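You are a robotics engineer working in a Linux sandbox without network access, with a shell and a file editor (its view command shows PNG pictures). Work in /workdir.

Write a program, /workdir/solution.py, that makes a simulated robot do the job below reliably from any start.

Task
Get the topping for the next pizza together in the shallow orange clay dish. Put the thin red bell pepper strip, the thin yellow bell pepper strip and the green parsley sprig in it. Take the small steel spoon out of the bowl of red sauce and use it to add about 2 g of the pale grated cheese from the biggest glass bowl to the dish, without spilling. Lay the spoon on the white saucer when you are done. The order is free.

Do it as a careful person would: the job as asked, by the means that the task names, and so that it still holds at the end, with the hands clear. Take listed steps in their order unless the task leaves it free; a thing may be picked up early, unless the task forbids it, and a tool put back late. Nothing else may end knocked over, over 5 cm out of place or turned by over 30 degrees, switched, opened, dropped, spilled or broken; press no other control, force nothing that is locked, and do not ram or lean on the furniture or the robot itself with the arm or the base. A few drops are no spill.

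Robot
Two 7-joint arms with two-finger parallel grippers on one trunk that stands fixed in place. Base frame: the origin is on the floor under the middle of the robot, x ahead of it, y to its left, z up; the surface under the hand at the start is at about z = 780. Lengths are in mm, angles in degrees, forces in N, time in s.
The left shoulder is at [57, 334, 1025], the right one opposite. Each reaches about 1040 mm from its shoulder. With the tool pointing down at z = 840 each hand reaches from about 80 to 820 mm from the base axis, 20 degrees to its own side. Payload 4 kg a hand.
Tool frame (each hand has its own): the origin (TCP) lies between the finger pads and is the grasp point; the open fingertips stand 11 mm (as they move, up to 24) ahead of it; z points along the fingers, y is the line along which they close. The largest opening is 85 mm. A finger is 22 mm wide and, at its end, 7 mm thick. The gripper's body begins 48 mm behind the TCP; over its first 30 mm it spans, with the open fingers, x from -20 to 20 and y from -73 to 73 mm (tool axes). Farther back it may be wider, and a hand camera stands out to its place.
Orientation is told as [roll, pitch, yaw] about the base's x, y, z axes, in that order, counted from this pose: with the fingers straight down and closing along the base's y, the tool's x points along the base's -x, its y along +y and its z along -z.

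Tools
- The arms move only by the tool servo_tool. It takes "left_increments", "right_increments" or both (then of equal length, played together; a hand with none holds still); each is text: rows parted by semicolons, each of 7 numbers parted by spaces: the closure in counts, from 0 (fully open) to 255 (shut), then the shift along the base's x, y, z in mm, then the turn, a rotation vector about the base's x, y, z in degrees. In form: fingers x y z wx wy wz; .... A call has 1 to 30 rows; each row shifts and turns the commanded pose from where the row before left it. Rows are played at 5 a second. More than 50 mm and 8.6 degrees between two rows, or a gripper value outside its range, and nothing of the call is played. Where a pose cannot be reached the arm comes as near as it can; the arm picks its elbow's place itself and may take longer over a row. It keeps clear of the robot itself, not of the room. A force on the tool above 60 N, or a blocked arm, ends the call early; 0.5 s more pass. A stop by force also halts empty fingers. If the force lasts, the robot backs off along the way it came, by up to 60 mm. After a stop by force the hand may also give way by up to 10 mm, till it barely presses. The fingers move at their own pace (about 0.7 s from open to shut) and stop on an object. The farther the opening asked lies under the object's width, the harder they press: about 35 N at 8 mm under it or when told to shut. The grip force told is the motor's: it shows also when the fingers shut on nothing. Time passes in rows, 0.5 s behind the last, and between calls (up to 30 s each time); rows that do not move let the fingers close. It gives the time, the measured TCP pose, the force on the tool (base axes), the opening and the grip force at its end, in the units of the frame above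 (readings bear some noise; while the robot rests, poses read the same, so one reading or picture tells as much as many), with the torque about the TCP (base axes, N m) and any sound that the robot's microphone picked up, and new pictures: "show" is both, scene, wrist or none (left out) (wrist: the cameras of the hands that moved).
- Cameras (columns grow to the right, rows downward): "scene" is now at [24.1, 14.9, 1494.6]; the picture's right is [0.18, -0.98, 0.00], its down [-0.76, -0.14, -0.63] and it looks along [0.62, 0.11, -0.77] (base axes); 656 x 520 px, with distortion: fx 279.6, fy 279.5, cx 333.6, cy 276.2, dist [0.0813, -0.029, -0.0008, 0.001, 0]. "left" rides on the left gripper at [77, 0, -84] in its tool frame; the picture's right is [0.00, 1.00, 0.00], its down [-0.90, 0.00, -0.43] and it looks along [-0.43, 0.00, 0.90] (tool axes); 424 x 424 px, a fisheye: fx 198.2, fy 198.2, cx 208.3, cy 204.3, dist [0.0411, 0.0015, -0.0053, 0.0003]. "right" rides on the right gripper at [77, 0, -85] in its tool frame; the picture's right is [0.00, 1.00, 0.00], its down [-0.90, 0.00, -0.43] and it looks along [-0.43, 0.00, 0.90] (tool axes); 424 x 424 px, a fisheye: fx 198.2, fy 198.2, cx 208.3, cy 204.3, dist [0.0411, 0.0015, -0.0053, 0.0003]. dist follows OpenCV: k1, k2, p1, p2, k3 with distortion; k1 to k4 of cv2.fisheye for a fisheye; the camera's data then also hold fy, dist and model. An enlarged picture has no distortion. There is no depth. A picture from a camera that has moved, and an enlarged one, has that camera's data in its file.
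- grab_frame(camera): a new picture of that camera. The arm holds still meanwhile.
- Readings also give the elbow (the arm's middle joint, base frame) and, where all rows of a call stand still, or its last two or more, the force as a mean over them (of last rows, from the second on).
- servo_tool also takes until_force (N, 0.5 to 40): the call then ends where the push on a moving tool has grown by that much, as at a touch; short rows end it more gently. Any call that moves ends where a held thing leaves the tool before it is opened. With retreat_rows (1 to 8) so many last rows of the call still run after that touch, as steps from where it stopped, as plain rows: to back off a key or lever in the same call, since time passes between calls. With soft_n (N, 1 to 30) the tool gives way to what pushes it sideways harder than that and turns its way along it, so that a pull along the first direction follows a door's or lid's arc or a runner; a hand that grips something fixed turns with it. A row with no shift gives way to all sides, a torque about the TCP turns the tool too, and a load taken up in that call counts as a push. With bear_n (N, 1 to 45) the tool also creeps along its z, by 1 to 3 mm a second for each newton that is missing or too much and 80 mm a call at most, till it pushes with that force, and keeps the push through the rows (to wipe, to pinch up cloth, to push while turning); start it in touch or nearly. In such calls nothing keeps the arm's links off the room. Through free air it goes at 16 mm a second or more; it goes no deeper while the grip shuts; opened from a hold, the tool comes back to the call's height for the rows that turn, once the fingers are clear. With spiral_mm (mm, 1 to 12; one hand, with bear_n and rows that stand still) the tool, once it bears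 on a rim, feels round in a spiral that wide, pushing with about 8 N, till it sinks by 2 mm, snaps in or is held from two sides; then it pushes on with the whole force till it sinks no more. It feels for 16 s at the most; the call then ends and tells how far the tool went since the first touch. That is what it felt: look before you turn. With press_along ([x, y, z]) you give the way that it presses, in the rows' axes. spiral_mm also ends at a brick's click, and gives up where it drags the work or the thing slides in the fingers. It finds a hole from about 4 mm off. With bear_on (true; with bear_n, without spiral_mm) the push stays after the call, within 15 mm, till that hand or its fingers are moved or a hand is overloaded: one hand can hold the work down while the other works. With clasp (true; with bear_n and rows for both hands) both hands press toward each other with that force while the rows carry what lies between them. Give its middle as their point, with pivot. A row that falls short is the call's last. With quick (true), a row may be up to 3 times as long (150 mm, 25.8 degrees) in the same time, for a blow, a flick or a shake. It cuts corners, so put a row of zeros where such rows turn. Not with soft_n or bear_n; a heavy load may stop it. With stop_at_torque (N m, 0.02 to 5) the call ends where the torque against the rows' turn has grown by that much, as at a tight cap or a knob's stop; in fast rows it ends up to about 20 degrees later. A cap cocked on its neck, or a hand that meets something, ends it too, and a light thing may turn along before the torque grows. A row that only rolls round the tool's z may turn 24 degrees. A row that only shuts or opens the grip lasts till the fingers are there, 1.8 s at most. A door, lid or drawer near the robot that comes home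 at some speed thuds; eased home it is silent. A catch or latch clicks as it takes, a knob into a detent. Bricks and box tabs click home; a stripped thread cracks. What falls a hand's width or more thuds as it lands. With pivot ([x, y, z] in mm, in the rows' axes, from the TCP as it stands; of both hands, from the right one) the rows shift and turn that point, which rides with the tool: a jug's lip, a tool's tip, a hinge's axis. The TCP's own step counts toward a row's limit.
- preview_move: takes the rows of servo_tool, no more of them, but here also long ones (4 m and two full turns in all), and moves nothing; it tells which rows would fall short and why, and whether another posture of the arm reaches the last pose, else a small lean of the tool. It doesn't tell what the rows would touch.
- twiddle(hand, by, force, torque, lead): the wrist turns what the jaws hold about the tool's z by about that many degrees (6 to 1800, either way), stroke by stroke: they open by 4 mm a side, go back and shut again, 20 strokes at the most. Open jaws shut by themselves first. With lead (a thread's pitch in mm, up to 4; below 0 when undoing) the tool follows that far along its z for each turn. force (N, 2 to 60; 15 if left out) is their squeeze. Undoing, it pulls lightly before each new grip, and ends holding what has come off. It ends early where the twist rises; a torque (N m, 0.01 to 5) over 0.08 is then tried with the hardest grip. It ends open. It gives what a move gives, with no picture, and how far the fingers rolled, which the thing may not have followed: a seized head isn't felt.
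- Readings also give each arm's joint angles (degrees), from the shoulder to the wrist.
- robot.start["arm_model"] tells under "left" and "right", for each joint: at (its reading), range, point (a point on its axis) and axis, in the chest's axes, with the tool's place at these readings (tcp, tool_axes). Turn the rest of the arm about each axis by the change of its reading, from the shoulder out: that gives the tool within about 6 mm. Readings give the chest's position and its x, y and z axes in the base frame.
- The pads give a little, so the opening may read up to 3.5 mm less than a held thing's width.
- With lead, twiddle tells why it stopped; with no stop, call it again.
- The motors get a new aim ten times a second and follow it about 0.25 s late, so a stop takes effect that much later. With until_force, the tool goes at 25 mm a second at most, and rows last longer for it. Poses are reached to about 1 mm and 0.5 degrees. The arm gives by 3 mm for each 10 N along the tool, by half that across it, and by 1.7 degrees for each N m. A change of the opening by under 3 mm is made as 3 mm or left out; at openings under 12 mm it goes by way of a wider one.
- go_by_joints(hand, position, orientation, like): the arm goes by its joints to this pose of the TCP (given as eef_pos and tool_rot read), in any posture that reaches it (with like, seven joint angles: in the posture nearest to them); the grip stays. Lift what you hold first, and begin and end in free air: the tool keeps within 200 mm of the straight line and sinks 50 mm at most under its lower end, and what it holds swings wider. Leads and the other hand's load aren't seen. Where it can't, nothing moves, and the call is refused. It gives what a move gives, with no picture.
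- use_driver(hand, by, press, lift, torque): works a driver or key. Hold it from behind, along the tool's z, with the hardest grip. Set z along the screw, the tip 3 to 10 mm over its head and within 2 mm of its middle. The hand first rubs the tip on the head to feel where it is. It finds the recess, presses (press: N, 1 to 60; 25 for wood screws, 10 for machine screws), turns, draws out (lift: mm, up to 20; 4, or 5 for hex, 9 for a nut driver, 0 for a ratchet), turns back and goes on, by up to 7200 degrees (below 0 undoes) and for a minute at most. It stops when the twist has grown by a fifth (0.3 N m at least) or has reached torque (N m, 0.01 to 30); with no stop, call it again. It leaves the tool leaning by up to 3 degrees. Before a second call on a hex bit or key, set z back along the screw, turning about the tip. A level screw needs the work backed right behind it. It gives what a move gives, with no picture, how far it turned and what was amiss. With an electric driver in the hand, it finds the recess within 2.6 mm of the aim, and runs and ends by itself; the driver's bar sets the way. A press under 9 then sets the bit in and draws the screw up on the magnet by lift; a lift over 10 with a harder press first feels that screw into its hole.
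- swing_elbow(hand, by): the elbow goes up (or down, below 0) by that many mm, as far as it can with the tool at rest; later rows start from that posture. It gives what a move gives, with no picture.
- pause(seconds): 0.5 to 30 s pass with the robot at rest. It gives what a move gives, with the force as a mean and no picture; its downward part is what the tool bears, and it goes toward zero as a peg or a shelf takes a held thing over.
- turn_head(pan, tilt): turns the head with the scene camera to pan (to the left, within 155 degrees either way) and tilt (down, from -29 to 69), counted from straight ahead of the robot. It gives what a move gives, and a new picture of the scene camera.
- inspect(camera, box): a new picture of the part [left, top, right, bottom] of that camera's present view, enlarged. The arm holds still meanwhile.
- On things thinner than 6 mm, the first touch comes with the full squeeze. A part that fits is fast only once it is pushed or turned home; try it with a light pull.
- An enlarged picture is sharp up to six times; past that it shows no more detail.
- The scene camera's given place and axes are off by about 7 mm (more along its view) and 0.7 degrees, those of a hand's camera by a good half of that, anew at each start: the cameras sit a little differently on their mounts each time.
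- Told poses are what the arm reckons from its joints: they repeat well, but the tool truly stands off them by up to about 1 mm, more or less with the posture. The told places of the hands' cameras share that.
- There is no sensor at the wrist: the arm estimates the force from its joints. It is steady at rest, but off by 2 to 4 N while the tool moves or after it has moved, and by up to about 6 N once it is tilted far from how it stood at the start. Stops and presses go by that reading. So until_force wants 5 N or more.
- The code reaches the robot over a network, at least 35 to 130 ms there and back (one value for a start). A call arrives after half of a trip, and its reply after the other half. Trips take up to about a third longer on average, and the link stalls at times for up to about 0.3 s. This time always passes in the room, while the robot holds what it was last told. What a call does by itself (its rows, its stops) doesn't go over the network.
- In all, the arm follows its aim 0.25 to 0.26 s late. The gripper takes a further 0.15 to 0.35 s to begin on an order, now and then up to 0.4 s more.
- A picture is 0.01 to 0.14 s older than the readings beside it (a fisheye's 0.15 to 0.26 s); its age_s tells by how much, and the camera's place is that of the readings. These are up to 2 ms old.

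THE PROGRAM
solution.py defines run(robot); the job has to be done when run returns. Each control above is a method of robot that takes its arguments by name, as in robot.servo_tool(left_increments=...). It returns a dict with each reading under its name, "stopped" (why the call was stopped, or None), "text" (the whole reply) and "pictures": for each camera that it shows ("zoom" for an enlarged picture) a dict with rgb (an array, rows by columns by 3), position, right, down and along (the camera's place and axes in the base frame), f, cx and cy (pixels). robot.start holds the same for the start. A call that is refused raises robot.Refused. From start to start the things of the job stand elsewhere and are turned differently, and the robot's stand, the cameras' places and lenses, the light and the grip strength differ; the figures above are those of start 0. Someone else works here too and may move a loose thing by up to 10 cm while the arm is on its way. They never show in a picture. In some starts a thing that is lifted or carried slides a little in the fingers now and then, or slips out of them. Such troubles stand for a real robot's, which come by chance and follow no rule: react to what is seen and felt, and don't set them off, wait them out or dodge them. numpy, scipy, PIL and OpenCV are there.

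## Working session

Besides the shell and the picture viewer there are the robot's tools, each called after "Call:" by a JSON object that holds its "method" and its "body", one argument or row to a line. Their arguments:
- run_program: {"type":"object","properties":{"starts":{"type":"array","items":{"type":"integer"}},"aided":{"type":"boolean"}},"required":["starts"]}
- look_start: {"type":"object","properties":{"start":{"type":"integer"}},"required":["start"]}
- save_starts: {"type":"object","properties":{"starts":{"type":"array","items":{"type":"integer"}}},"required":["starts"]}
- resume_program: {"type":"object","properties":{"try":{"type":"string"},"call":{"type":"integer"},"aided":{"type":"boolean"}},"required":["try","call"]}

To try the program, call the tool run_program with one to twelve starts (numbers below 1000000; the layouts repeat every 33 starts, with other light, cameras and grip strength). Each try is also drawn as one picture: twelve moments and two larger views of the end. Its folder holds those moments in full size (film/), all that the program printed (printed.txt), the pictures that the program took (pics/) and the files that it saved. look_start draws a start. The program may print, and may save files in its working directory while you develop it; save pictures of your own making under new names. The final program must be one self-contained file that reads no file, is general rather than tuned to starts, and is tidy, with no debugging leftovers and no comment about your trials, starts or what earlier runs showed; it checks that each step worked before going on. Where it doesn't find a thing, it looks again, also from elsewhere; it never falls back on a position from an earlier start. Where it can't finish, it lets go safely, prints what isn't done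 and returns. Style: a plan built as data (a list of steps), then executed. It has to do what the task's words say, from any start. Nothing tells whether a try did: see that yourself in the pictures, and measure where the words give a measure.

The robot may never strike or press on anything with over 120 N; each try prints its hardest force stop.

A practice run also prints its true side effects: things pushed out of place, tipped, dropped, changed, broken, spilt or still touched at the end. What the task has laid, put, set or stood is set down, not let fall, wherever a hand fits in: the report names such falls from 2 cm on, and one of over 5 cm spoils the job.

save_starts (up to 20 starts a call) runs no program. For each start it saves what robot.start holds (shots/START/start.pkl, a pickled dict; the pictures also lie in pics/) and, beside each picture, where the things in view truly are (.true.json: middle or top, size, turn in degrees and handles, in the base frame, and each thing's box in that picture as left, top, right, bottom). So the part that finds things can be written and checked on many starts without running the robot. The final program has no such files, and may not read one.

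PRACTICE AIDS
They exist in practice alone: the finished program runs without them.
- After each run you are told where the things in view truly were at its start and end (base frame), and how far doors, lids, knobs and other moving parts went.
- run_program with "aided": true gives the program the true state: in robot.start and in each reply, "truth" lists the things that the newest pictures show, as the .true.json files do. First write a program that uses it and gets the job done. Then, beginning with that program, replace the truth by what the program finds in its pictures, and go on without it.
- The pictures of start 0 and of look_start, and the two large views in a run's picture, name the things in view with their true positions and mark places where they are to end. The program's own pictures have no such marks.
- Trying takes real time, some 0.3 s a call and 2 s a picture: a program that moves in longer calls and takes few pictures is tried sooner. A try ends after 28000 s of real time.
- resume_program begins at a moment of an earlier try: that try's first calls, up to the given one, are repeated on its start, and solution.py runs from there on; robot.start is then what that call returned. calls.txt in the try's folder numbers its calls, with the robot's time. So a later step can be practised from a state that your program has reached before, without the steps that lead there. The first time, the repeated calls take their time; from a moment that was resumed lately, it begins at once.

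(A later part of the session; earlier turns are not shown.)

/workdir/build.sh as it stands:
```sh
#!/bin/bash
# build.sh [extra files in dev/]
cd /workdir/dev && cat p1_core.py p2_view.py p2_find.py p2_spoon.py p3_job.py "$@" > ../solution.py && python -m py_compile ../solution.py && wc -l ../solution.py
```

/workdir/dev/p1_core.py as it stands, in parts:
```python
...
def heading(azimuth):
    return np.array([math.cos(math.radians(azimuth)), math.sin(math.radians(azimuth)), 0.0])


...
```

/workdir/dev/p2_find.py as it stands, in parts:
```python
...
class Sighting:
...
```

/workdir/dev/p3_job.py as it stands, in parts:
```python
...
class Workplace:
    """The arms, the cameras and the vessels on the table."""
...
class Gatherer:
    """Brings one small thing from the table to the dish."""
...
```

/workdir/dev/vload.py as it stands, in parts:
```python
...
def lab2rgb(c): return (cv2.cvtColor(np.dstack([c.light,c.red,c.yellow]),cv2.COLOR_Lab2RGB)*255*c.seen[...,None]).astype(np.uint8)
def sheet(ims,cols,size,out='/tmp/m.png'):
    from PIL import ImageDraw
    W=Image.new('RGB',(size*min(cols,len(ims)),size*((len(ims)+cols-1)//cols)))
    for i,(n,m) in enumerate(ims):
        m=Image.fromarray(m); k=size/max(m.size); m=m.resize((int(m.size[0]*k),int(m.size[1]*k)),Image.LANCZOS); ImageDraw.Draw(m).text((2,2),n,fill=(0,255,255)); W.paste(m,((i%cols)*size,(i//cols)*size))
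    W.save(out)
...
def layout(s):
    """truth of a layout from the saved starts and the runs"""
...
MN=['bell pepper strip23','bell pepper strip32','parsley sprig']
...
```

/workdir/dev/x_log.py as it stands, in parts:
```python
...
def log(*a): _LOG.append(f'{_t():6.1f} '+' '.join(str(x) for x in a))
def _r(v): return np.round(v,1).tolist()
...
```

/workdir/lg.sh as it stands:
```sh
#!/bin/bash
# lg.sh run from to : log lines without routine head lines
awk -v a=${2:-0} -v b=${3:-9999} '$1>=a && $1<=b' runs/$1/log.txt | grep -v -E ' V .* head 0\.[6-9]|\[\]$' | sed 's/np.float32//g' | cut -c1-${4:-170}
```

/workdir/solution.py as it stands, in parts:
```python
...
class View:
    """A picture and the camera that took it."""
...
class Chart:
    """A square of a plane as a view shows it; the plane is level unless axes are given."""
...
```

View /tmp/m.png

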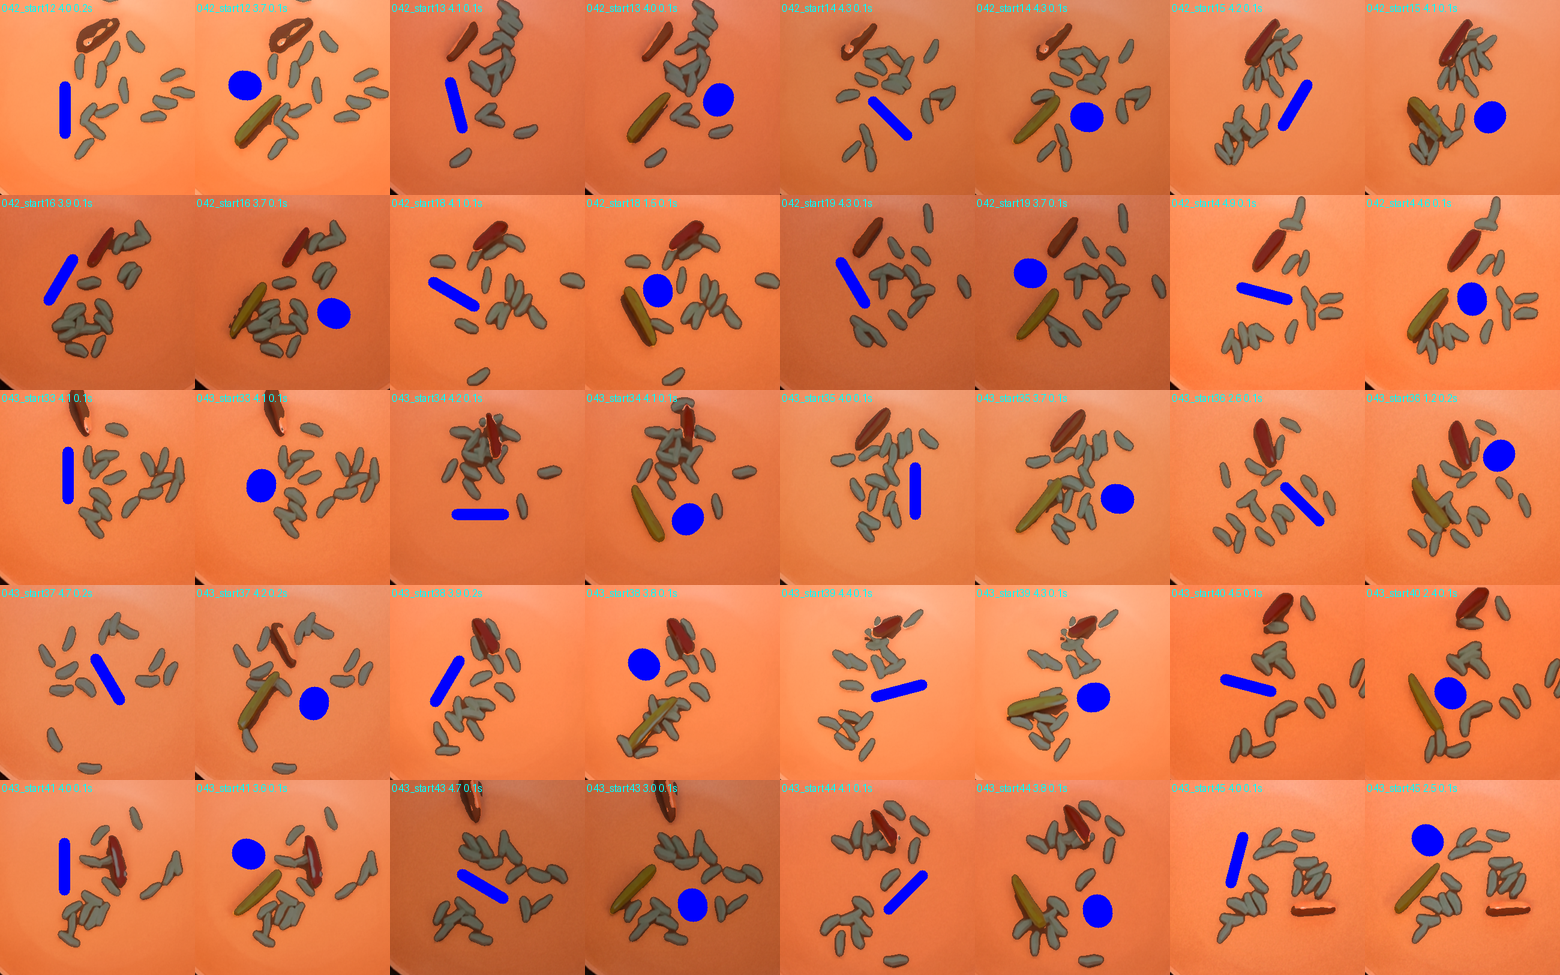

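Call:
{"method": "run_program", "body": {
  "starts": [33,43,42,46,47,48,49,50,51,52]
}}

```text
start 33: the program ran to its end; ended at 287 s after 226 calls; force stops 0; side effects: none; picture: runs/048_start33/film.png
truly, at the start (base frame, mm): bell pepper strip middle [384.0, 206.0, 782.0], turned -28.0 degrees; clay dish middle [590.0, -140.0, 793.0], turned -90.0 degrees; bell pepper strip middle [486.0, -59.0, 782.0], turned 100.0 degrees; parsley sprig middle [398.0, -5.0, 784.0], turned -61.0 degrees; small spoon middle [518.0, -324.0, 806.0], turned 126.0 degrees; grated cheese bowl middle [511.0, 73.0, 807.0], turned -55.0 degrees; saucer top [506.0, 334.0, 784.0], turned 150.0 degrees; pizza sauce bowl middle [530.0, -340.0, 799.0], turned 90.0 degrees; saucer middle [506.0, 334.0, 788.0], turned 150.0 degrees; diced tomato bowl middle [721.0, -228.0, 799.0], turned -90.0 degrees; sweetcorn bowl middle [705.0, -306.0, 799.0], turned -90.0 degrees; olive bowl middle [828.0, -254.0, 803.0], turned -90.0 degrees; pizza seasoning bowl middle [830.0, -84.0, 795.0], turned -90.0 degrees; chilli flake bowl middle [773.0, 18.0, 795.0], turned -90.0 degrees; pan support middle [853.0, 366.0, 883.0], turned -90.0 degrees; oregano bowl middle [835.0, -23.0, 795.0], turned -90.0 degrees
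truly, at the end (base frame, mm): bell pepper strip middle [582.0, -156.0, 787.0], turned 150.0 degrees; clay dish middle [590.0, -140.0, 793.0], turned -90.0 degrees; bell pepper strip middle [595.0, -126.0, 787.0], turned 60.0 degrees; parsley sprig middle [613.0, -122.0, 788.0], turned 129.0 degrees; small spoon middle [493.0, 341.0, 790.0], turned 149.0 degrees; grated cheese bowl middle [511.0, 73.0, 807.0], turned -55.0 degrees; saucer top [506.0, 334.0, 784.0], turned 150.0 degrees; pizza sauce bowl middle [530.0, -340.0, 799.0], turned 90.0 degrees; saucer middle [506.0, 334.0, 788.0], turned 150.0 degrees; bread slice middle [776.0, -476.0, 813.0]; sweetcorn bowl middle [705.0, -306.0, 799.0], turned -90.0 degrees
Setback in 'put the yellow pepper strip in the dish': the right arm was stopped in row 9 (right hand): the held thing left the tool; the commanded pose is now the measured one
The topping is in the dish and the spoon on the saucer.
time 286.8 counts [0, 6, 14] loads [6, 6]

start 43: the program ran to its end; ended at 296 s after 218 calls; force stops 0; side effects: none; picture: runs/048_start43/film.png
truly, at the start (base frame, mm): clay dish middle [629.0, -159.0, 793.0], turned 176.0 degrees; parsley sprig middle [450.0, -321.0, 784.0], turned 12.0 degrees; grated cheese bowl middle [506.0, 66.0, 807.0], turned -157.0 degrees; saucer top [567.0, 344.0, 784.0], turned 161.0 degrees; pizza sauce bowl middle [580.0, -340.0, 799.0], turned 90.0 degrees; saucer middle [567.0, 344.0, 788.0], turned 161.0 degrees
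truly, at the end (base frame, mm): bell pepper strip middle [637.0, -133.0, 787.0], turned -2.0 degrees; clay dish middle [629.0, -159.0, 793.0], turned 176.0 degrees; bell pepper strip middle [618.0, -174.0, 787.0], turned 106.0 degrees; parsley sprig middle [632.0, -186.0, 788.0], turned -83.0 degrees; small spoon middle [557.0, 350.0, 790.0], turned 149.0 degrees; grated cheese bowl middle [506.0, 66.0, 807.0], turned -157.0 degrees; saucer top [567.0, 344.0, 784.0], turned 161.0 degrees; pizza sauce bowl middle [581.0, -340.0, 799.0], turned 90.0 degrees; saucer middle [567.0, 344.0, 788.0], turned 161.0 degrees
The topping is in the dish and the spoon on the saucer.
time 295.9 counts [0, 10, 10, 15] loads [11, 12, 3]

start 42: the program ran to its end; ended at 317 s after 221 calls; force stops 0; side effects: none; picture: runs/048_start42/film.png
truly, at the start (base frame, mm): bell pepper strip middle [416.0, 318.0, 782.0], turned 20.0 degrees; clay dish middle [640.0, -40.0, 793.0], turned -90.0 degrees; bell pepper strip middle [604.0, -151.0, 782.0], turned -23.0 degrees; small spoon middle [568.0, -224.0, 806.0], turned 126.0 degrees; grated cheese bowl middle [607.0, 231.0, 807.0], turned -141.0 degrees; saucer top [543.0, 392.0, 784.0], turned 3.0 degrees; saucer middle [543.0, 392.0, 788.0], turned 3.0 degrees; pizza sauce bowl middle [580.0, -240.0, 799.0], turned 90.0 degrees; pan support middle [903.0, 466.0, 883.0], turned -90.0 degrees; sweetcorn bowl middle [755.0, -206.0, 799.0], turned -90.0 degrees; diced tomato bowl middle [771.0, -128.0, 799.0], turned -90.0 degrees
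truly, at the end (base frame, mm): bell pepper strip middle [647.0, -16.0, 787.0], turned 164.0 degrees; clay dish middle [640.0, -40.0, 793.0], turned -90.0 degrees; bell pepper strip middle [651.0, -29.0, 787.0], turned 150.0 degrees; parsley sprig middle [620.0, -54.0, 788.0], turned 147.0 degrees; small spoon middle [526.0, 398.0, 791.0], turned 158.0 degrees; grated cheese bowl middle [607.0, 231.0, 807.0], turned -141.0 degrees; saucer top [543.0, 392.0, 784.0], turned 3.0 degrees; saucer middle [543.0, 392.0, 788.0], turned 3.0 degrees; pizza sauce bowl middle [580.0, -240.0, 799.0], turned 89.0 degrees
The topping is in the dish and the spoon on the saucer.
time 316.7 counts [0, 4, 13, 16] loads [3, 10, 3]

start 46: the program ran to its end; ended at 290 s after 216 calls; force stops 0; side effects: none; picture: runs/048_start46/film.png
truly, at the start (base frame, mm): clay dish middle [590.0, -140.0, 793.0], turned -90.0 degrees; bell pepper strip middle [384.0, -130.0, 782.0], turned 83.0 degrees; parsley sprig middle [455.0, -315.0, 784.0], turned 36.0 degrees; small spoon middle [518.0, -324.0, 806.0], turned 126.0 degrees; grated cheese bowl middle [534.0, 35.0, 807.0], turned -165.0 degrees; saucer top [493.0, 382.0, 784.0], turned 64.0 degrees; pizza sauce bowl middle [530.0, -340.0, 799.0], turned 90.0 degrees; saucer middle [493.0, 382.0, 788.0], turned 64.0 degrees; sweetcorn bowl middle [705.0, -306.0, 799.0], turned -90.0 degrees; diced tomato bowl middle [721.0, -228.0, 799.0], turned -90.0 degrees; chilli flake bowl middle [773.0, 18.0, 795.0], turned -90.0 degrees
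truly, at the end (base frame, mm): bell pepper strip middle [594.0, -121.0, 787.0], turned 150.0 degrees; clay dish middle [590.0, -140.0, 793.0], turned -90.0 degrees; bell pepper strip middle [592.0, -142.0, 787.0], turned 67.0 degrees; parsley sprig middle [576.0, -166.0, 789.0], turned 39.0 degrees; small spoon middle [478.0, 388.0, 791.0], turned 152.0 degrees; grated cheese bowl middle [534.0, 35.0, 807.0], turned -165.0 degrees; saucer top [493.0, 382.0, 784.0], turned 64.0 degrees; saucer middle [493.0, 382.0, 788.0], turned 64.0 degrees; pizza sauce bowl middle [530.0, -341.0, 799.0], turned 89.0 degrees; bread slice middle [776.0, -476.0, 813.0]; sweetcorn bowl middle [705.0, -306.0, 799.0], turned -90.0 degrees
The topping is in the dish and the spoon on the saucer.
time 289.6 counts [0, 5, 10, 16] loads [6, 6, 4]

start 47: the program ran to its end; ended at 290 s after 215 calls; force stops 0; side effects: none; picture: runs/048_start47/film.png
truly, at the start (base frame, mm): bell pepper strip middle [335.0, -212.0, 782.0], turned -165.0 degrees; clay dish middle [540.0, -140.0, 793.0], turned -90.0 degrees; bell pepper strip middle [336.0, -281.0, 782.0], turned -55.0 degrees; parsley sprig middle [401.0, -358.0, 784.0], turned 156.0 degrees; small spoon middle [468.0, -324.0, 806.0], turned 126.0 degrees; grated cheese bowl middle [569.0, 111.0, 807.0], turned 53.0 degrees; saucer top [471.0, 350.0, 784.0], turned 168.0 degrees; pizza sauce bowl middle [480.0, -340.0, 799.0], turned 90.0 degrees; sweetcorn bowl middle [655.0, -306.0, 799.0], turned -90.0 degrees; bread slice middle [726.0, -476.0, 813.0]; saucer middle [471.0, 350.0, 788.0], turned 168.0 degrees; bread slice middle [744.0, -458.0, 800.0]; serving board middle [764.0, -444.0, 788.0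], turned -61.0 degrees; diced tomato bowl middle [671.0, -228.0, 799.0], turned -90.0 degrees; chilli flake bowl middle [723.0, 18.0, 795.0], turned -90.0 degrees; olive bowl middle [778.0, -255.0, 803.0], turned -90.0 degrees
truly, at the end (base frame, mm): bell pepper strip middle [553.0, -111.0, 787.0], turned -31.0 degrees; clay dish middle [540.0, -140.0, 793.0], turned -90.0 degrees; bell pepper strip middle [527.0, -159.0, 787.0], turned -45.0 degrees; parsley sprig middle [544.0, -167.0, 788.0], turned 119.0 degrees; small spoon middle [458.0, 358.0, 790.0], turned 138.0 degrees; grated cheese bowl middle [569.0, 111.0, 807.0], turned 53.0 degrees; saucer top [471.0, 350.0, 784.0], turned 168.0 degrees; pizza sauce bowl middle [480.0, -341.0, 799.0], turned 89.0 degrees; saucer middle [471.0, 350.0, 788.0], turned 168.0 degrees; bread slice middle [726.0, -476.0, 813.0]; sweetcorn bowl middle [655.0, -306.0, 799.0], turned -90.0 degrees; bread slice middle [744.0, -458.0, 800.0]; serving board middle [764.0, -444.0, 788.0], turned -61.0 degrees; pan support middle [803.0, 366.0, 883.0], turned -90.0 degrees
The topping is in the dish and the spoon on the saucer.
time 290.2 counts [0, 9, 9, 18] loads [9, 11, 8]

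start 48: the program ran to its end; ended at 261 s after 206 calls; force stops 0; side effects: none; picture: runs/048_start48/film.png
truly, at the start (base frame, mm): bell pepper strip middle [313.0, -7.0, 782.0], turned 171.0 degrees; clay dish middle [565.0, -72.0, 793.0], turned -73.0 degrees; parsley sprig middle [367.0, -334.0, 784.0], turned 128.0 degrees; small spoon middle [468.0, -324.0, 806.0], turned 126.0 degrees; grated cheese bowl middle [463.0, 151.0, 807.0], turned 107.0 degrees; saucer top [413.0, 329.0, 784.0], turned 127.0 degrees; pizza sauce bowl middle [480.0, -340.0, 799.0], turned 90.0 degrees; saucer middle [413.0, 329.0, 788.0], turned 127.0 degrees; diced tomato bowl middle [671.0, -228.0, 799.0], turned -90.0 degrees; sweetcorn bowl middle [655.0, -306.0, 799.0], turned -90.0 degrees; chilli flake bowl middle [723.0, 18.0, 795.0], turned -90.0 degrees
truly, at the end (base frame, mm): bell pepper strip middle [572.0, -97.0, 789.0], turned -11.0 degrees; clay dish middle [565.0, -72.0, 793.0], turned -73.0 degrees; bell pepper strip middle [567.0, -43.0, 787.0], turned 19.0 degrees; parsley sprig middle [533.0, -86.0, 789.0], turned -23.0 degrees; small spoon middle [401.0, 341.0, 791.0], turned 135.0 degrees; grated cheese bowl middle [463.0, 151.0, 807.0], turned 107.0 degrees; saucer top [413.0, 329.0, 784.0], turned 127.0 degrees; pizza sauce bowl middle [480.0, -340.0, 799.0], turned 89.0 degrees; saucer middle [413.0, 329.0, 788.0], turned 127.0 degrees; bread slice middle [726.0, -476.0, 813.0]; sweetcorn bowl middle [655.0, -306.0, 799.0], turned -90.0 degrees; bread slice middle [744.0, -458.0, 800.0]; serving board middle [764.0, -444.0, 788.0], turned -61.0 degrees; pan support middle [803.0, 366.0, 883.0], turned -90.0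 degrees
Setback in 'put the parsley sprig in the dish': the right arm was stopped in row 16 (right hand): the held thing left the tool; the commanded pose is now the measured one
The topping is in the dish and the spoon on the saucer.
time 260.3 counts [0, 9, 16] loads [8, 6]

start 49: the program ran to its end; ended at 290 s after 219 calls; force stops 0; side effects: none; picture: runs/048_start49/film.png
truly, at the start (base frame, mm): bell pepper strip middle [481.0, -5.0, 782.0], turned -152.0 degrees; clay dish middle [640.0, -90.0, 793.0], turned -90.0 degrees; parsley sprig middle [425.0, -125.0, 784.0], turned -60.0 degrees; small spoon middle [568.0, -274.0, 806.0], turned 126.0 degrees; grated cheese bowl middle [652.0, 172.0, 807.0], turned -107.0 degrees; saucer top [543.0, 355.0, 784.0], turned 67.0 degrees; pizza sauce bowl middle [580.0, -290.0, 799.0], turned 90.0 degrees; saucer middle [543.0, 355.0, 788.0], turned 67.0 degrees; diced tomato bowl middle [771.0, -178.0, 799.0], turned -90.0 degrees; sweetcorn bowl middle [755.0, -256.0, 799.0], turned -90.0 degrees
truly, at the end (base frame, mm): bell pepper strip middle [652.0, -78.0, 787.0], turned -32.0 degrees; clay dish middle [640.0, -90.0, 793.0], turned -90.0 degrees; bell pepper strip middle [639.0, -90.0, 787.0], turned -108.0 degrees; parsley sprig middle [614.0, -93.0, 788.0], turned 151.0 degrees; small spoon middle [529.0, 362.0, 791.0], turned 150.0 degrees; grated cheese bowl middle [652.0, 172.0, 807.0], turned -107.0 degrees; saucer top [543.0, 355.0, 784.0], turned 67.0 degrees; saucer middle [543.0, 355.0, 788.0], turned 67.0 degrees; pizza sauce bowl middle [580.0, -290.0, 799.0], turned 90.0 degrees
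The topping is in the dish and the spoon on the saucer.
time 289.7 counts [0, 4, 11, 16] loads [3, 8, 5]

start 50: the program ran to its end; ended at 291 s after 228 calls; force stops 0; side effects: none; picture: runs/048_start50/film.png
truly, at the start (base frame, mm): bell pepper strip middle [435.0, -1.0, 782.0], turned -16.0 degrees; clay dish middle [590.0, -40.0, 793.0], turned -90.0 degrees; parsley sprig middle [565.0, 75.0, 784.0], turned 47.0 degrees; small spoon middle [518.0, -224.0, 806.0], turned 126.0 degrees; grated cheese bowl middle [593.0, 189.0, 807.0], turned -19.0 degrees; saucer top [560.0, 354.0, 784.0], turned 95.0 degrees; pizza sauce bowl middle [530.0, -240.0, 799.0], turned 90.0 degrees; saucer middle [560.0, 354.0, 788.0], turned 95.0 degrees; sweetcorn bowl middle [705.0, -206.0, 799.0], turned -90.0 degrees; diced tomato bowl middle [721.0, -128.0, 799.0], turned -90.0 degrees
truly, at the end (base frame, mm): bell pepper strip middle [588.0, -21.0, 787.0], turned -150.0 degrees; clay dish middle [590.0, -40.0, 793.0], turned -90.0 degrees; bell pepper strip middle [587.0, -40.0, 787.0], turned -120.0 degrees; parsley sprig middle [561.0, -53.0, 788.0], turned -6.0 degrees; small spoon middle [547.0, 361.0, 790.0], turned 147.0 degrees; grated cheese bowl middle [593.0, 189.0, 807.0], turned -19.0 degrees; saucer top [560.0, 354.0, 784.0], turned 95.0 degrees; saucer middle [560.0, 354.0, 788.0], turned 95.0 degrees; pizza sauce bowl middle [530.0, -240.0, 799.0], turned 90.0 degrees
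The topping is in the dish and the spoon on the saucer.
time 290.5 counts [0, 4, 8, 15] loads [5, 5, 7]

start 51: the program ran to its end; ended at 275 s after 202 calls; force stops 0; side effects: none; picture: runs/048_start51/film.png
truly, at the start (base frame, mm): bell pepper strip middle [373.0, 222.0, 782.0], turned -170.0 degrees; clay dish middle [590.0, -90.0, 793.0], turned -90.0 degrees; small spoon middle [518.0, -274.0, 806.0], turned 126.0 degrees; grated cheese bowl middle [526.0, 85.0, 807.0], turned 4.0 degrees; saucer top [589.0, 356.0, 784.0], turned 82.0 degrees; pizza sauce bowl middle [530.0, -290.0, 799.0], turned 90.0 degrees; saucer middle [589.0, 356.0, 788.0], turned 82.0 degrees; sweetcorn bowl middle [705.0, -256.0, 799.0], turned -90.0 degrees
truly, at the end (base frame, mm): bell pepper strip middle [590.0, -113.0, 787.0], turned 15.0 degrees; clay dish middle [590.0, -90.0, 793.0], turned -90.0 degrees; bell pepper strip middle [593.0, -72.0, 787.0], turned -179.0 degrees; parsley sprig middle [590.0, -60.0, 789.0], turned 131.0 degrees; small spoon middle [577.0, 358.0, 790.0], turned 159.0 degrees; grated cheese bowl middle [526.0, 85.0, 807.0], turned 4.0 degrees; saucer top [589.0, 356.0, 784.0], turned 82.0 degrees; saucer middle [589.0, 356.0, 788.0], turned 82.0 degrees; pizza sauce bowl middle [530.0, -290.0, 799.0], turned 90.0 degrees; bread slice middle [776.0, -426.0, 813.0]
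The topping is in the dish and the spoon on the saucer.
time 274.5 counts [0, 6, 16] loads [6, 9]

start 52: the program ran to its end; ended at 304 s after 223 calls; force stops 0; side effects: none; picture: runs/048_start52/film.png
truly, at the start (base frame, mm): bell pepper strip middle [388.0, -58.0, 782.0], turned -102.0 degrees; clay dish middle [590.0, -90.0, 793.0], turned -90.0 degrees; bell pepper strip middle [403.0, 36.0, 782.0], turned -154.0 degrees; parsley sprig middle [398.0, -382.0, 784.0], turned 1.0 degrees; small spoon middle [518.0, -274.0, 806.0], turned 126.0 degrees; grated cheese bowl middle [616.0, 153.0, 807.0], turned -98.0 degrees; saucer top [475.0, 416.0, 784.0], turned -133.0 degrees; pizza sauce bowl middle [530.0, -290.0, 799.0], turned 90.0 degrees; sweetcorn bowl middle [705.0, -256.0, 799.0], turned -90.0 degrees; diced tomato bowl middle [721.0, -178.0, 799.0], turned -90.0 degrees; saucer middle [475.0, 416.0, 788.0], turned -133.0 degrees; bread slice middle [776.0, -426.0, 813.0]; bread slice middle [794.0, -408.0, 800.0]; serving board middle [814.0, -394.0, 788.0], turned -61.0 degrees
truly, at the end (base frame, mm): bell pepper strip middle [599.0, -74.0, 787.0], turned -45.0 degrees; clay dish middle [590.0, -90.0, 793.0], turned -90.0 degrees; bell pepper strip middle [588.0, -88.0, 787.0], turned -89.0 degrees; parsley sprig middle [572.0, -94.0, 789.0], turned 75.0 degrees; small spoon middle [462.0, 421.0, 790.0], turned 156.0 degrees; grated cheese bowl middle [616.0, 153.0, 807.0], turned -98.0 degrees; saucer top [475.0, 416.0, 784.0], turned -133.0 degrees; saucer middle [475.0, 416.0, 788.0], turned -133.0 degrees; pizza sauce bowl middle [530.0, -291.0, 799.0], turned 89.0 degrees; bread slice middle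 [776.0, -426.0, 813.0]
The topping is in the dish and the spoon on the saucer.
time 303.2 counts [0, 4, 7, 18] loads [4, 3, 10]
```

```bash
cd /workdir && cp solution.py dev/sol_048.py && cat > fin.py <<'E'
"""fin.py rundirs: last look into the dish and at the saucer"""
import sys
exec(open('/workdir/dev/vload.py').read())
ims=[]
for r in sys.argv[1:]:
    D=pickle.load(open(r+'/data.pkl','rb'))
    d=[d for d in D if d['tag']=='morsel' and d['reach']==84][-1]; n=[d['n'] for d in D if d['tag']=='count'][-1]
    ims.append((f"{r.split('/')[-1]} n={n}",np.ascontiguousarray(lab2rgb(Chart(View(d['pic'],d['shift']),d['middle'],60,.3))[::-1,::-1])))
sheet(ims,5,310)
E
python fin.py runs/048*
```

```text
(no output)
```

View /tmp/m.png

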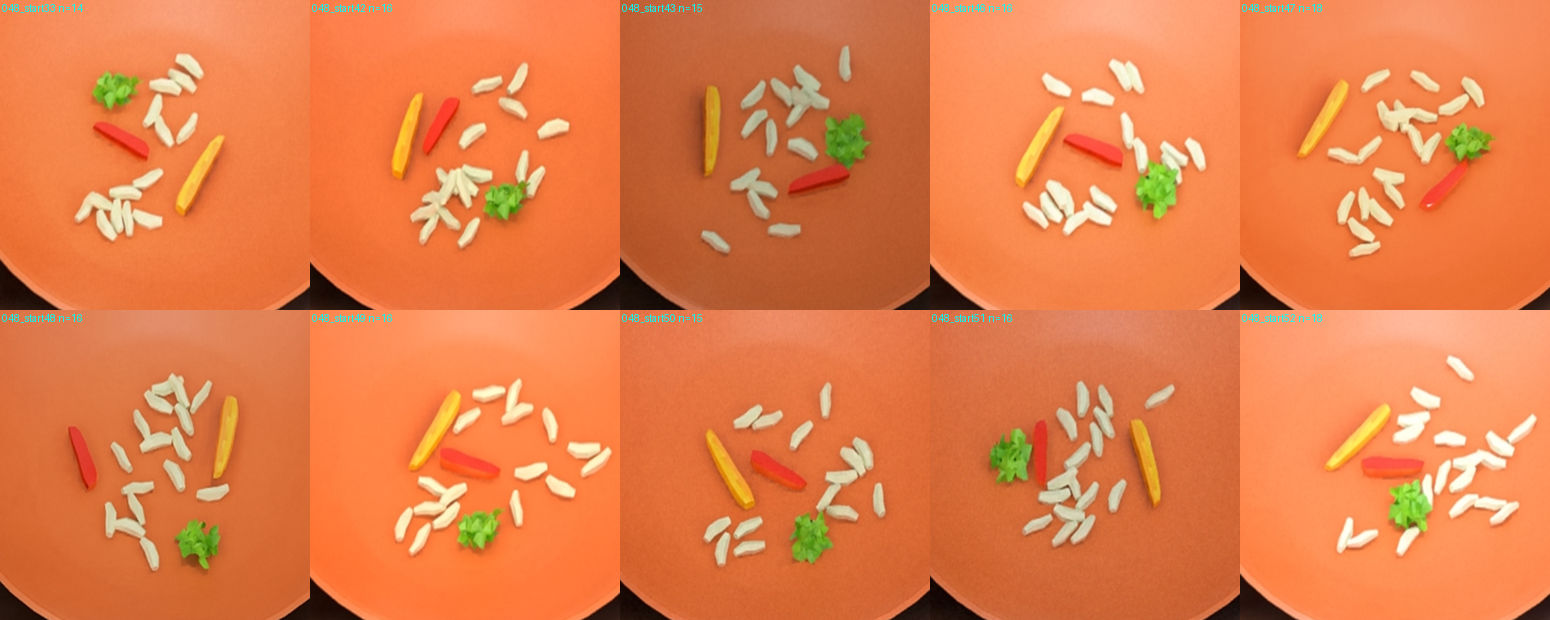

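```bash
cd /workdir && grep -h "SETBACK\|MOVED" runs/02[5-7]*/log.txt runs/04[238]*/log.txt -H | grep -v "not to be seen" | sed 's/runs.//; s/.log.txt//; s/; the commanded.*//' | cut -c1-150; grep -c SLIDE runs/048*/log.txt | head -3; for r in runs/04[38]*; do echo -n "${r#runs/} "; grep SLIDE $r/log.txt | awk '{printf "%.0f/%s ", $3, $5}'; grep -c "grip left 12" $r/log.txt; done
```

```text
025_start1: 164.6 SETBACK the spoon does not show on the saucer
026_start10: 175.3 SETBACK it does not show in the dish
026_start2: 200.9 SETBACK the left arm was stopped in row 13 (left hand): the held thing left the tool
026_start4:  10.2 SETBACK the right arm fell short of its aim
026_start4:  11.0 SETBACK the right arm fell short of its aim
026_start4:  11.7 SETBACK the right arm fell short of its aim
026_start4:  12.5 SETBACK the right arm fell short of its aim
026_start4:  13.2 SETBACK the right arm fell short of its aim
026_start6: 176.1 MOVED bell pepper strip23 [496.0, -159.0, 792.0] [492.0, -157.0, 791.0]
026_start9: 187.2 MOVED bell pepper strip23 [659.0, -42.0, 802.0] [649.0, -46.0, 802.0]
026_start9: 188.2 SETBACK the right arm was stopped in row 1 (right hand): the held thing left the tool
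026_start9: 458.4 SETBACK the left arm was stopped in row 26 (left hand): the held thing left the tool
027_start11: 246.2 MOVED parsley sprig [574.0, 102.0, 784.0] [573.0, 98.0, 784.0]
027_start4:  70.3 SETBACK the left arm was stopped in row 1 (left hand): the held thing left the tool
027_start4: 231.1 SETBACK the left arm fell short of its aim
027_start4: 237.6 SETBACK the left arm fell short of its aim
027_start4: 238.8 SETBACK the left arm fell short of its aim
027_start4: 239.9 SETBACK the left arm fell short of its aim
027_start4: 241.2 SETBACK the left arm fell short of its aim
027_start4: 242.3 SETBACK the left arm fell short of its aim
027_start4: 243.2 SETBACK the left arm fell short of its aim
027_start4: 244.2 SETBACK the left arm fell short of its aim
027_start5: 230.8 MOVED bell pepper strip32 [535.0, 193.0, 782.0] [536.0, 190.0, 782.0]
027_start7: 275.4 MOVED bell pepper strip32 [495.0, -19.0, 782.0] [493.0, -22.0, 782.0]
027_start8: 240.1 MOVED bell pepper strip23 [519.0, -140.0, 791.0] [520.0, -137.0, 790.0]
027_start8: 290.7 SETBACK it did not come along
042_start16: 247.1 MOVED parsley sprig [425.0, -125.0, 784.0] [426.0, -122.0, 784.0]
043_start33: 239.1 SETBACK the right arm was stopped in row 11 (right hand): the held thing left the tool
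043_start34: 304.0 SETBACK the right arm was stopped in row 6 (right hand): the held thing left the tool
043_start37: 218.3 SETBACK the left arm was stopped in row 13 (left hand): the held thing left the tool
043_start38: 195.1 SETBACK the left arm was stopped in row 29 (left hand): the held thing left the tool
043_start44: 205.9 SETBACK the left arm was stopped in row 13 (left hand): the held thing left the tool
043_start45: 195.0 SETBACK the left arm was stopped in row 14 (left hand): the held thing left the tool
048_start33: 196.5 SETBACK the right arm was stopped in row 9 (right hand): the held thing left the tool
048_start48: 246.1 SETBACK the right arm was stopped in row 16 (right hand): the held thing left the tool
runs/048_start33/log.txt:2
runs/048_start42/log.txt:3
runs/048_start43/log.txt:3
043_start33 1/2.9 -3/2.9 5/1.9 2
043_start34 0/2.9 1/2.6 0/2.9 0/2.9 1
043_start35 -2/2.9 -1/2.9 0
043_start36 -1/2.8 -4/2.8 -3/2.8 -4/2.8 0
043_start37 -1/2.8 -2/2.8 1/2.5 0
043_start38 2/2.9 -2/2.9 0
043_start39 0/2.7 1/2.7 0
043_start40 0/2.7 1/2.7 1/2.7 1/2.7 0
043_start41 2/2.9 -1/2.9 -1/2.9 0
043_start43 1/2.9 0/2.9 -1/2.9 0
043_start44 -3/2.7 3/2.3 1
043_start45 2/2.9 0/2.9 3/2.5 1
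048_start33 0/2.9 0/2.9 0
048_start42 -1/2.7 -1/2.7 -1/2.7 0
048_start43 -0/2.9 -2/2.9 -2/2.9 0
048_start46 -2/2.9 -3/2.9 -4/2.9 0
048_start47 -2/2.9 -2/2.9 -2/2.9 0
048_start48 -1/2.6 -6/2.6 1
048_start49 -1/2.8 -1/2.8 -2/2.8 0
048_start50 -1/2.8 7/2.1 -2/2.8 2
048_start51 1/2.3 -1/2.8 1
048_start52 -3/2.8 2/2.4 -5/2.8 1
```

```bash
cd /workdir && ./lg.sh 027_start4 50 110 140; awk '$2>=58 && $2<=75' runs/027_start4/calls.txt; grep -n "def take" -A32 runs/027_start4/solution.py | tail -14; grep -i "slip\|left the tool" runs/0{19,2}*/printed.txt | cut -c1-170 | head -20
```

```text
  52.3 == take the spoon out of the sauce
  52.3 H head 0.8 -54 err [-0.3, -2.6, 0.1] at [541.5, -291.8, 830.0]
  58.5 H hand 0.86 -56 err [-0.9, 1.1, 0.1] at [544.1, -289.1, 830.0]
  60.2 H hand 0.89 -56 err [-0.1, -0.5, 0.1] at [543.2, -290.8, 830.0]
  65.4 grip left 0 -> 2.8 27.8 z 838.2
  70.3 stopped: stopped in row 1 (left hand): the held thing left the tool; the commanded pose is now the measured one
  70.3 SETBACK the left arm was stopped in row 1 (left hand): the held thing left the tool; the commanded pose is now the measured one
  78.8 V sauce bowl head 0.58 err [6.0, -10.0] at [586.0, -351.0]
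  78.8 V sauce bowl head 0.58 err [6.0, -10.0] at [586.0, -351.0]
  78.8 H head 0.78 -36 err [1.7, -0.8, 0.1] at [532.8, -305.7, 830.0]
  85.7 H hand 0.85 -34 err [-1.9, 2.7, 0.1] at [531.8, -300.8, 830.0]
  87.4 H hand 0.88 -36 err [-1.2, 3.5, 0.1] at [533.0, -300.6, 830.0]
  92.5 grip left 0 -> 2.8 27.8 z 838.7
  98.4 == add about 2 g of cheese to the dish
 101.6 COUNT 0
 101.6 SCOOP az -65 wanted 8 depth 3.9
 104.0 V cheese bowl hand 0.83 err [1.0, 5.0] at [580.0, 51.0]
 104.0 SLIDE -0.5 w 2.8 true [0.7, -0.9, -0.9]
33 58.5 s servo_tool
34 58.5 s grab_frame
35 58.5 s inspect
36 60.2 s servo_tool
37 60.2 s grab_frame
38 60.3 s inspect
39 61.3 s servo_tool
40 63.1 s servo_tool
41 64.4 s servo_tool
42 65.4 s servo_tool
43 67.3 s servo_tool
44 69.9 s pause
45 70.3 s servo_tool
46 71.8 s servo_tool
737-            if gap > 25:
738-                guesses = [Sighting(handle.place, handle.azimuth + turn, 0) for turn in range(-8, 9, 2)]
739-                handle = find_handle(work.closeup(handle.place, 20 + gap * 0.65, arm), guesses, 20)
740-        if arm.feel(grasp, step=5, force=8):
741-            raise Setback("the fingers met something before the handle")
742-        self._close()
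743-        self.loaded = False
744-        arm.move(grasp.shifted(30 * UP), step=5)
745-        work.link.call("pause", seconds=2)
746-        arm.move(grasp.shifted(70 * UP), step=10)
747-        if not arm.holds:
748-            raise Setback("the spoon did not come along")
749-
750-    def _renew_grip(self):
runs/019_start10/printed.txt:the left arm was stopped in row 14 (left hand): the held thing left the tool; the commanded pose is now the measured one
runs/019_start9/printed.txt:the left arm was stopped in row 6 (left hand): the held thing left the tool; the commanded pose is now the measured one
runs/019_start9/printed.txt:stopped in row 6 (left hand): the held thing left the tool; the commanded pose is now the measured one
runs/023_start2/printed.txt:bell pepper strip23 left dv0 room45 clear74 z804.8 w6.1 f6.8 -> w5.6 f7.3 SLIP 123.8 [53. 34. 68.] the left arm was stopped in row 4 (left han
runs/023_start2/printed.txt:bell pepper strip32 left dv0 room46 clear35 z804.6 w5.6 f7.2 -> w5.6 f6.7 SLIP 180.9 [ -3. -95.  69.] the left arm was stopped in row 5 (left 
runs/023_start3/printed.txt:bell pepper strip23 right dv0 room19 clear16 z804.3 w5.6 f7.6 -> w5.6 f7.4 SLIP 117.2 [50. 49. 68.] the right arm was stopped in row 4 (right 
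runs/023_start3/printed.txt:bell pepper strip23 right dv0 room23 clear16 z804.3 w0.0 f0.0 SLIP 133.6 [ 0. -0. 22.] the right arm was stopped in row 3 (right hand): the he
runs/023_start9/printed.txt:bell pepper strip32 left dv0 room24 clear58 z804.5 w5.4 f7.7 -> w5.4 f7.8 SLIP 158.6 [ 145. -279.   76.] the left arm was stopped in row 15 (l
runs/026_start2/printed.txt:Setback in 'put the yellow pepper strip in the dish': the left arm was stopped in row 13 (left hand): the held thing left the tool; the comman
runs/026_start9/printed.txt:Setback in 'put the red pepper strip in the dish': the right arm was stopped in row 1 (right hand): the held thing left the tool; the commande
runs/026_start9/printed.txt:Setback in 'put the yellow pepper strip in the dish': the left arm was stopped in row 26 (left hand): the held thing left the tool; the comman
runs/027_start4/printed.txt:Setback in 'take the spoon out of the sauce': the left arm was stopped in row 1 (left hand): the held thing left the tool; the commanded pose 
runs/028_start12/printed.txt:ask 14 t 265.1 [424.6, -239.2, 804.1] F [-1.2, -1.9, 0.0] w 13.6 gf 1.3 stopped in row 1 (right hand): the held thing left the tool; the comm
runs/028_start12/printed.txt:  settle t 265.7 [424.7, -239.2, 804.1] F [-1.2, -1.9, -0.8] w 13.6 gf 1.2 stopped in row 1 (right hand): the held thing left the tool; the c
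```

```bash
cd /workdir && python - <<'E'
exec(open('/workdir/dev/vload.py').read())
L={}
for f in sorted(glob.glob('runs/04[238]*/log.txt')):
    s=int(f.split('start')[1].split('/')[0]); T=L.setdefault(s%33,None) or layout(s); L[s%33]=T
    txt=open(f).read(); out=[]
    for n,k in zip(('red pepper strip','yellow pepper strip','parsley sprig'),MN):
        m=re.search(rf'M {n} hand \[\((?:np.float32)?\(?[\d.]+\)?, \[([-\d.]+), ([-\d.]+)\]',txt)
        out.append(round(np.hypot(float(m[1])-T[k]['centre'][0],float(m[2])-T[k]['centre'][1])) if m and k in T else None)
    ev=[(float(l.split()[0]),'g' if ' grip ' in l else 's') for l in txt.splitlines() if ' grip ' in l or 'SETBACK the' in l and 'left the tool' in l]
    print(f[5:16],out,[round(b[0]-a[0],1) for a,b in zip(ev,ev[1:]) if b[1]=='s'],end=' | ')
E
```

```text
042_start12 [4, 3, 1] [] | 042_start13 [1, 2, 3] [] | 042_start14 [1, 1, 4] [] | 042_start15 [0, 3, 3] [] | 042_start16 [1, 3, 4] [] | 042_start18 [0, 2, 1] [] | 042_start19 [1, 2, 0] [] | 042_start4/ [0, 1, 1] [] | 043_start33 [1, 1, 3] [4.1] | 043_start34 [2, 3, 2] [3.1] | 043_start35 [2, 2, 2] [] | 043_start36 [1, 3, 1] [] | 043_start37 [2, 1, 3] [5.0] | 043_start38 [3, 2, 3] [8.1] | 043_start39 [1, 0, 1] [] | 043_start40 [2, 4, 2] [] | 043_start41 [1, 1, 2] [] | 043_start43 [1, 0, 2] [] | 043_start44 [2, 3, 1] [4.4] | 043_start45 [4, 3, 1] [4.9] | 048_start33 [3, 1, 2] [3.8] | 048_start42 [2, 1, 2] [] | 048_start43 [2, 3, 2] [] | 048_start46 [2, 1, 2] [] | 048_start47 [0, 1, 4] [] | 048_start48 [0, 2, 2] [5.2] | 048_start49 [1, 2, 3] [] | 048_start50 [1, 1, 1] [] | 048_start51 [2, 4, 1] [] | 048_start52 [1, 2, 1] [] | 
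```

```bash
cd /workdir && cat > dev/x_fake.py <<'E'

# ---- development: stale places, as if things had been moved
_rng=np.random.default_rng()
def _off():
    return _rng.uniform(45,100)*heading(_rng.uniform(0,360))
_ap=Workplace.approach
def _approach(s,v,go,arm=None):
    if _rng.random()<0.5:
        o=_off(); v.place=v.place+o; log('FAKE',v.name,_r(o[:2]))
    return _ap(s,v,go,arm)
Workplace.approach=_approach
_hv=Gatherer._hover
def _hover(s,si):
    if _rng.random()<0.7:
        o=_off(); log('FAKE',s.morsel.name,_r(o[:2])); si=Sighting(si.place+o,si.azimuth+_rng.uniform(-60,60),si.fit)
    return _hv(s,si)
Gatherer._hover=_hover
_fh=find_handle; _once=[]
def find_handle(v,g,reach):
    r=_fh(v,g,reach)
    if not _once:
        _once.append(1); o=_off(); r.place=r.place+o; log('FAKE handle',_r(o[:2]))
    return r
E
./build.sh x_log.py x_fake.py
```

```text
1198 ../solution.py
```

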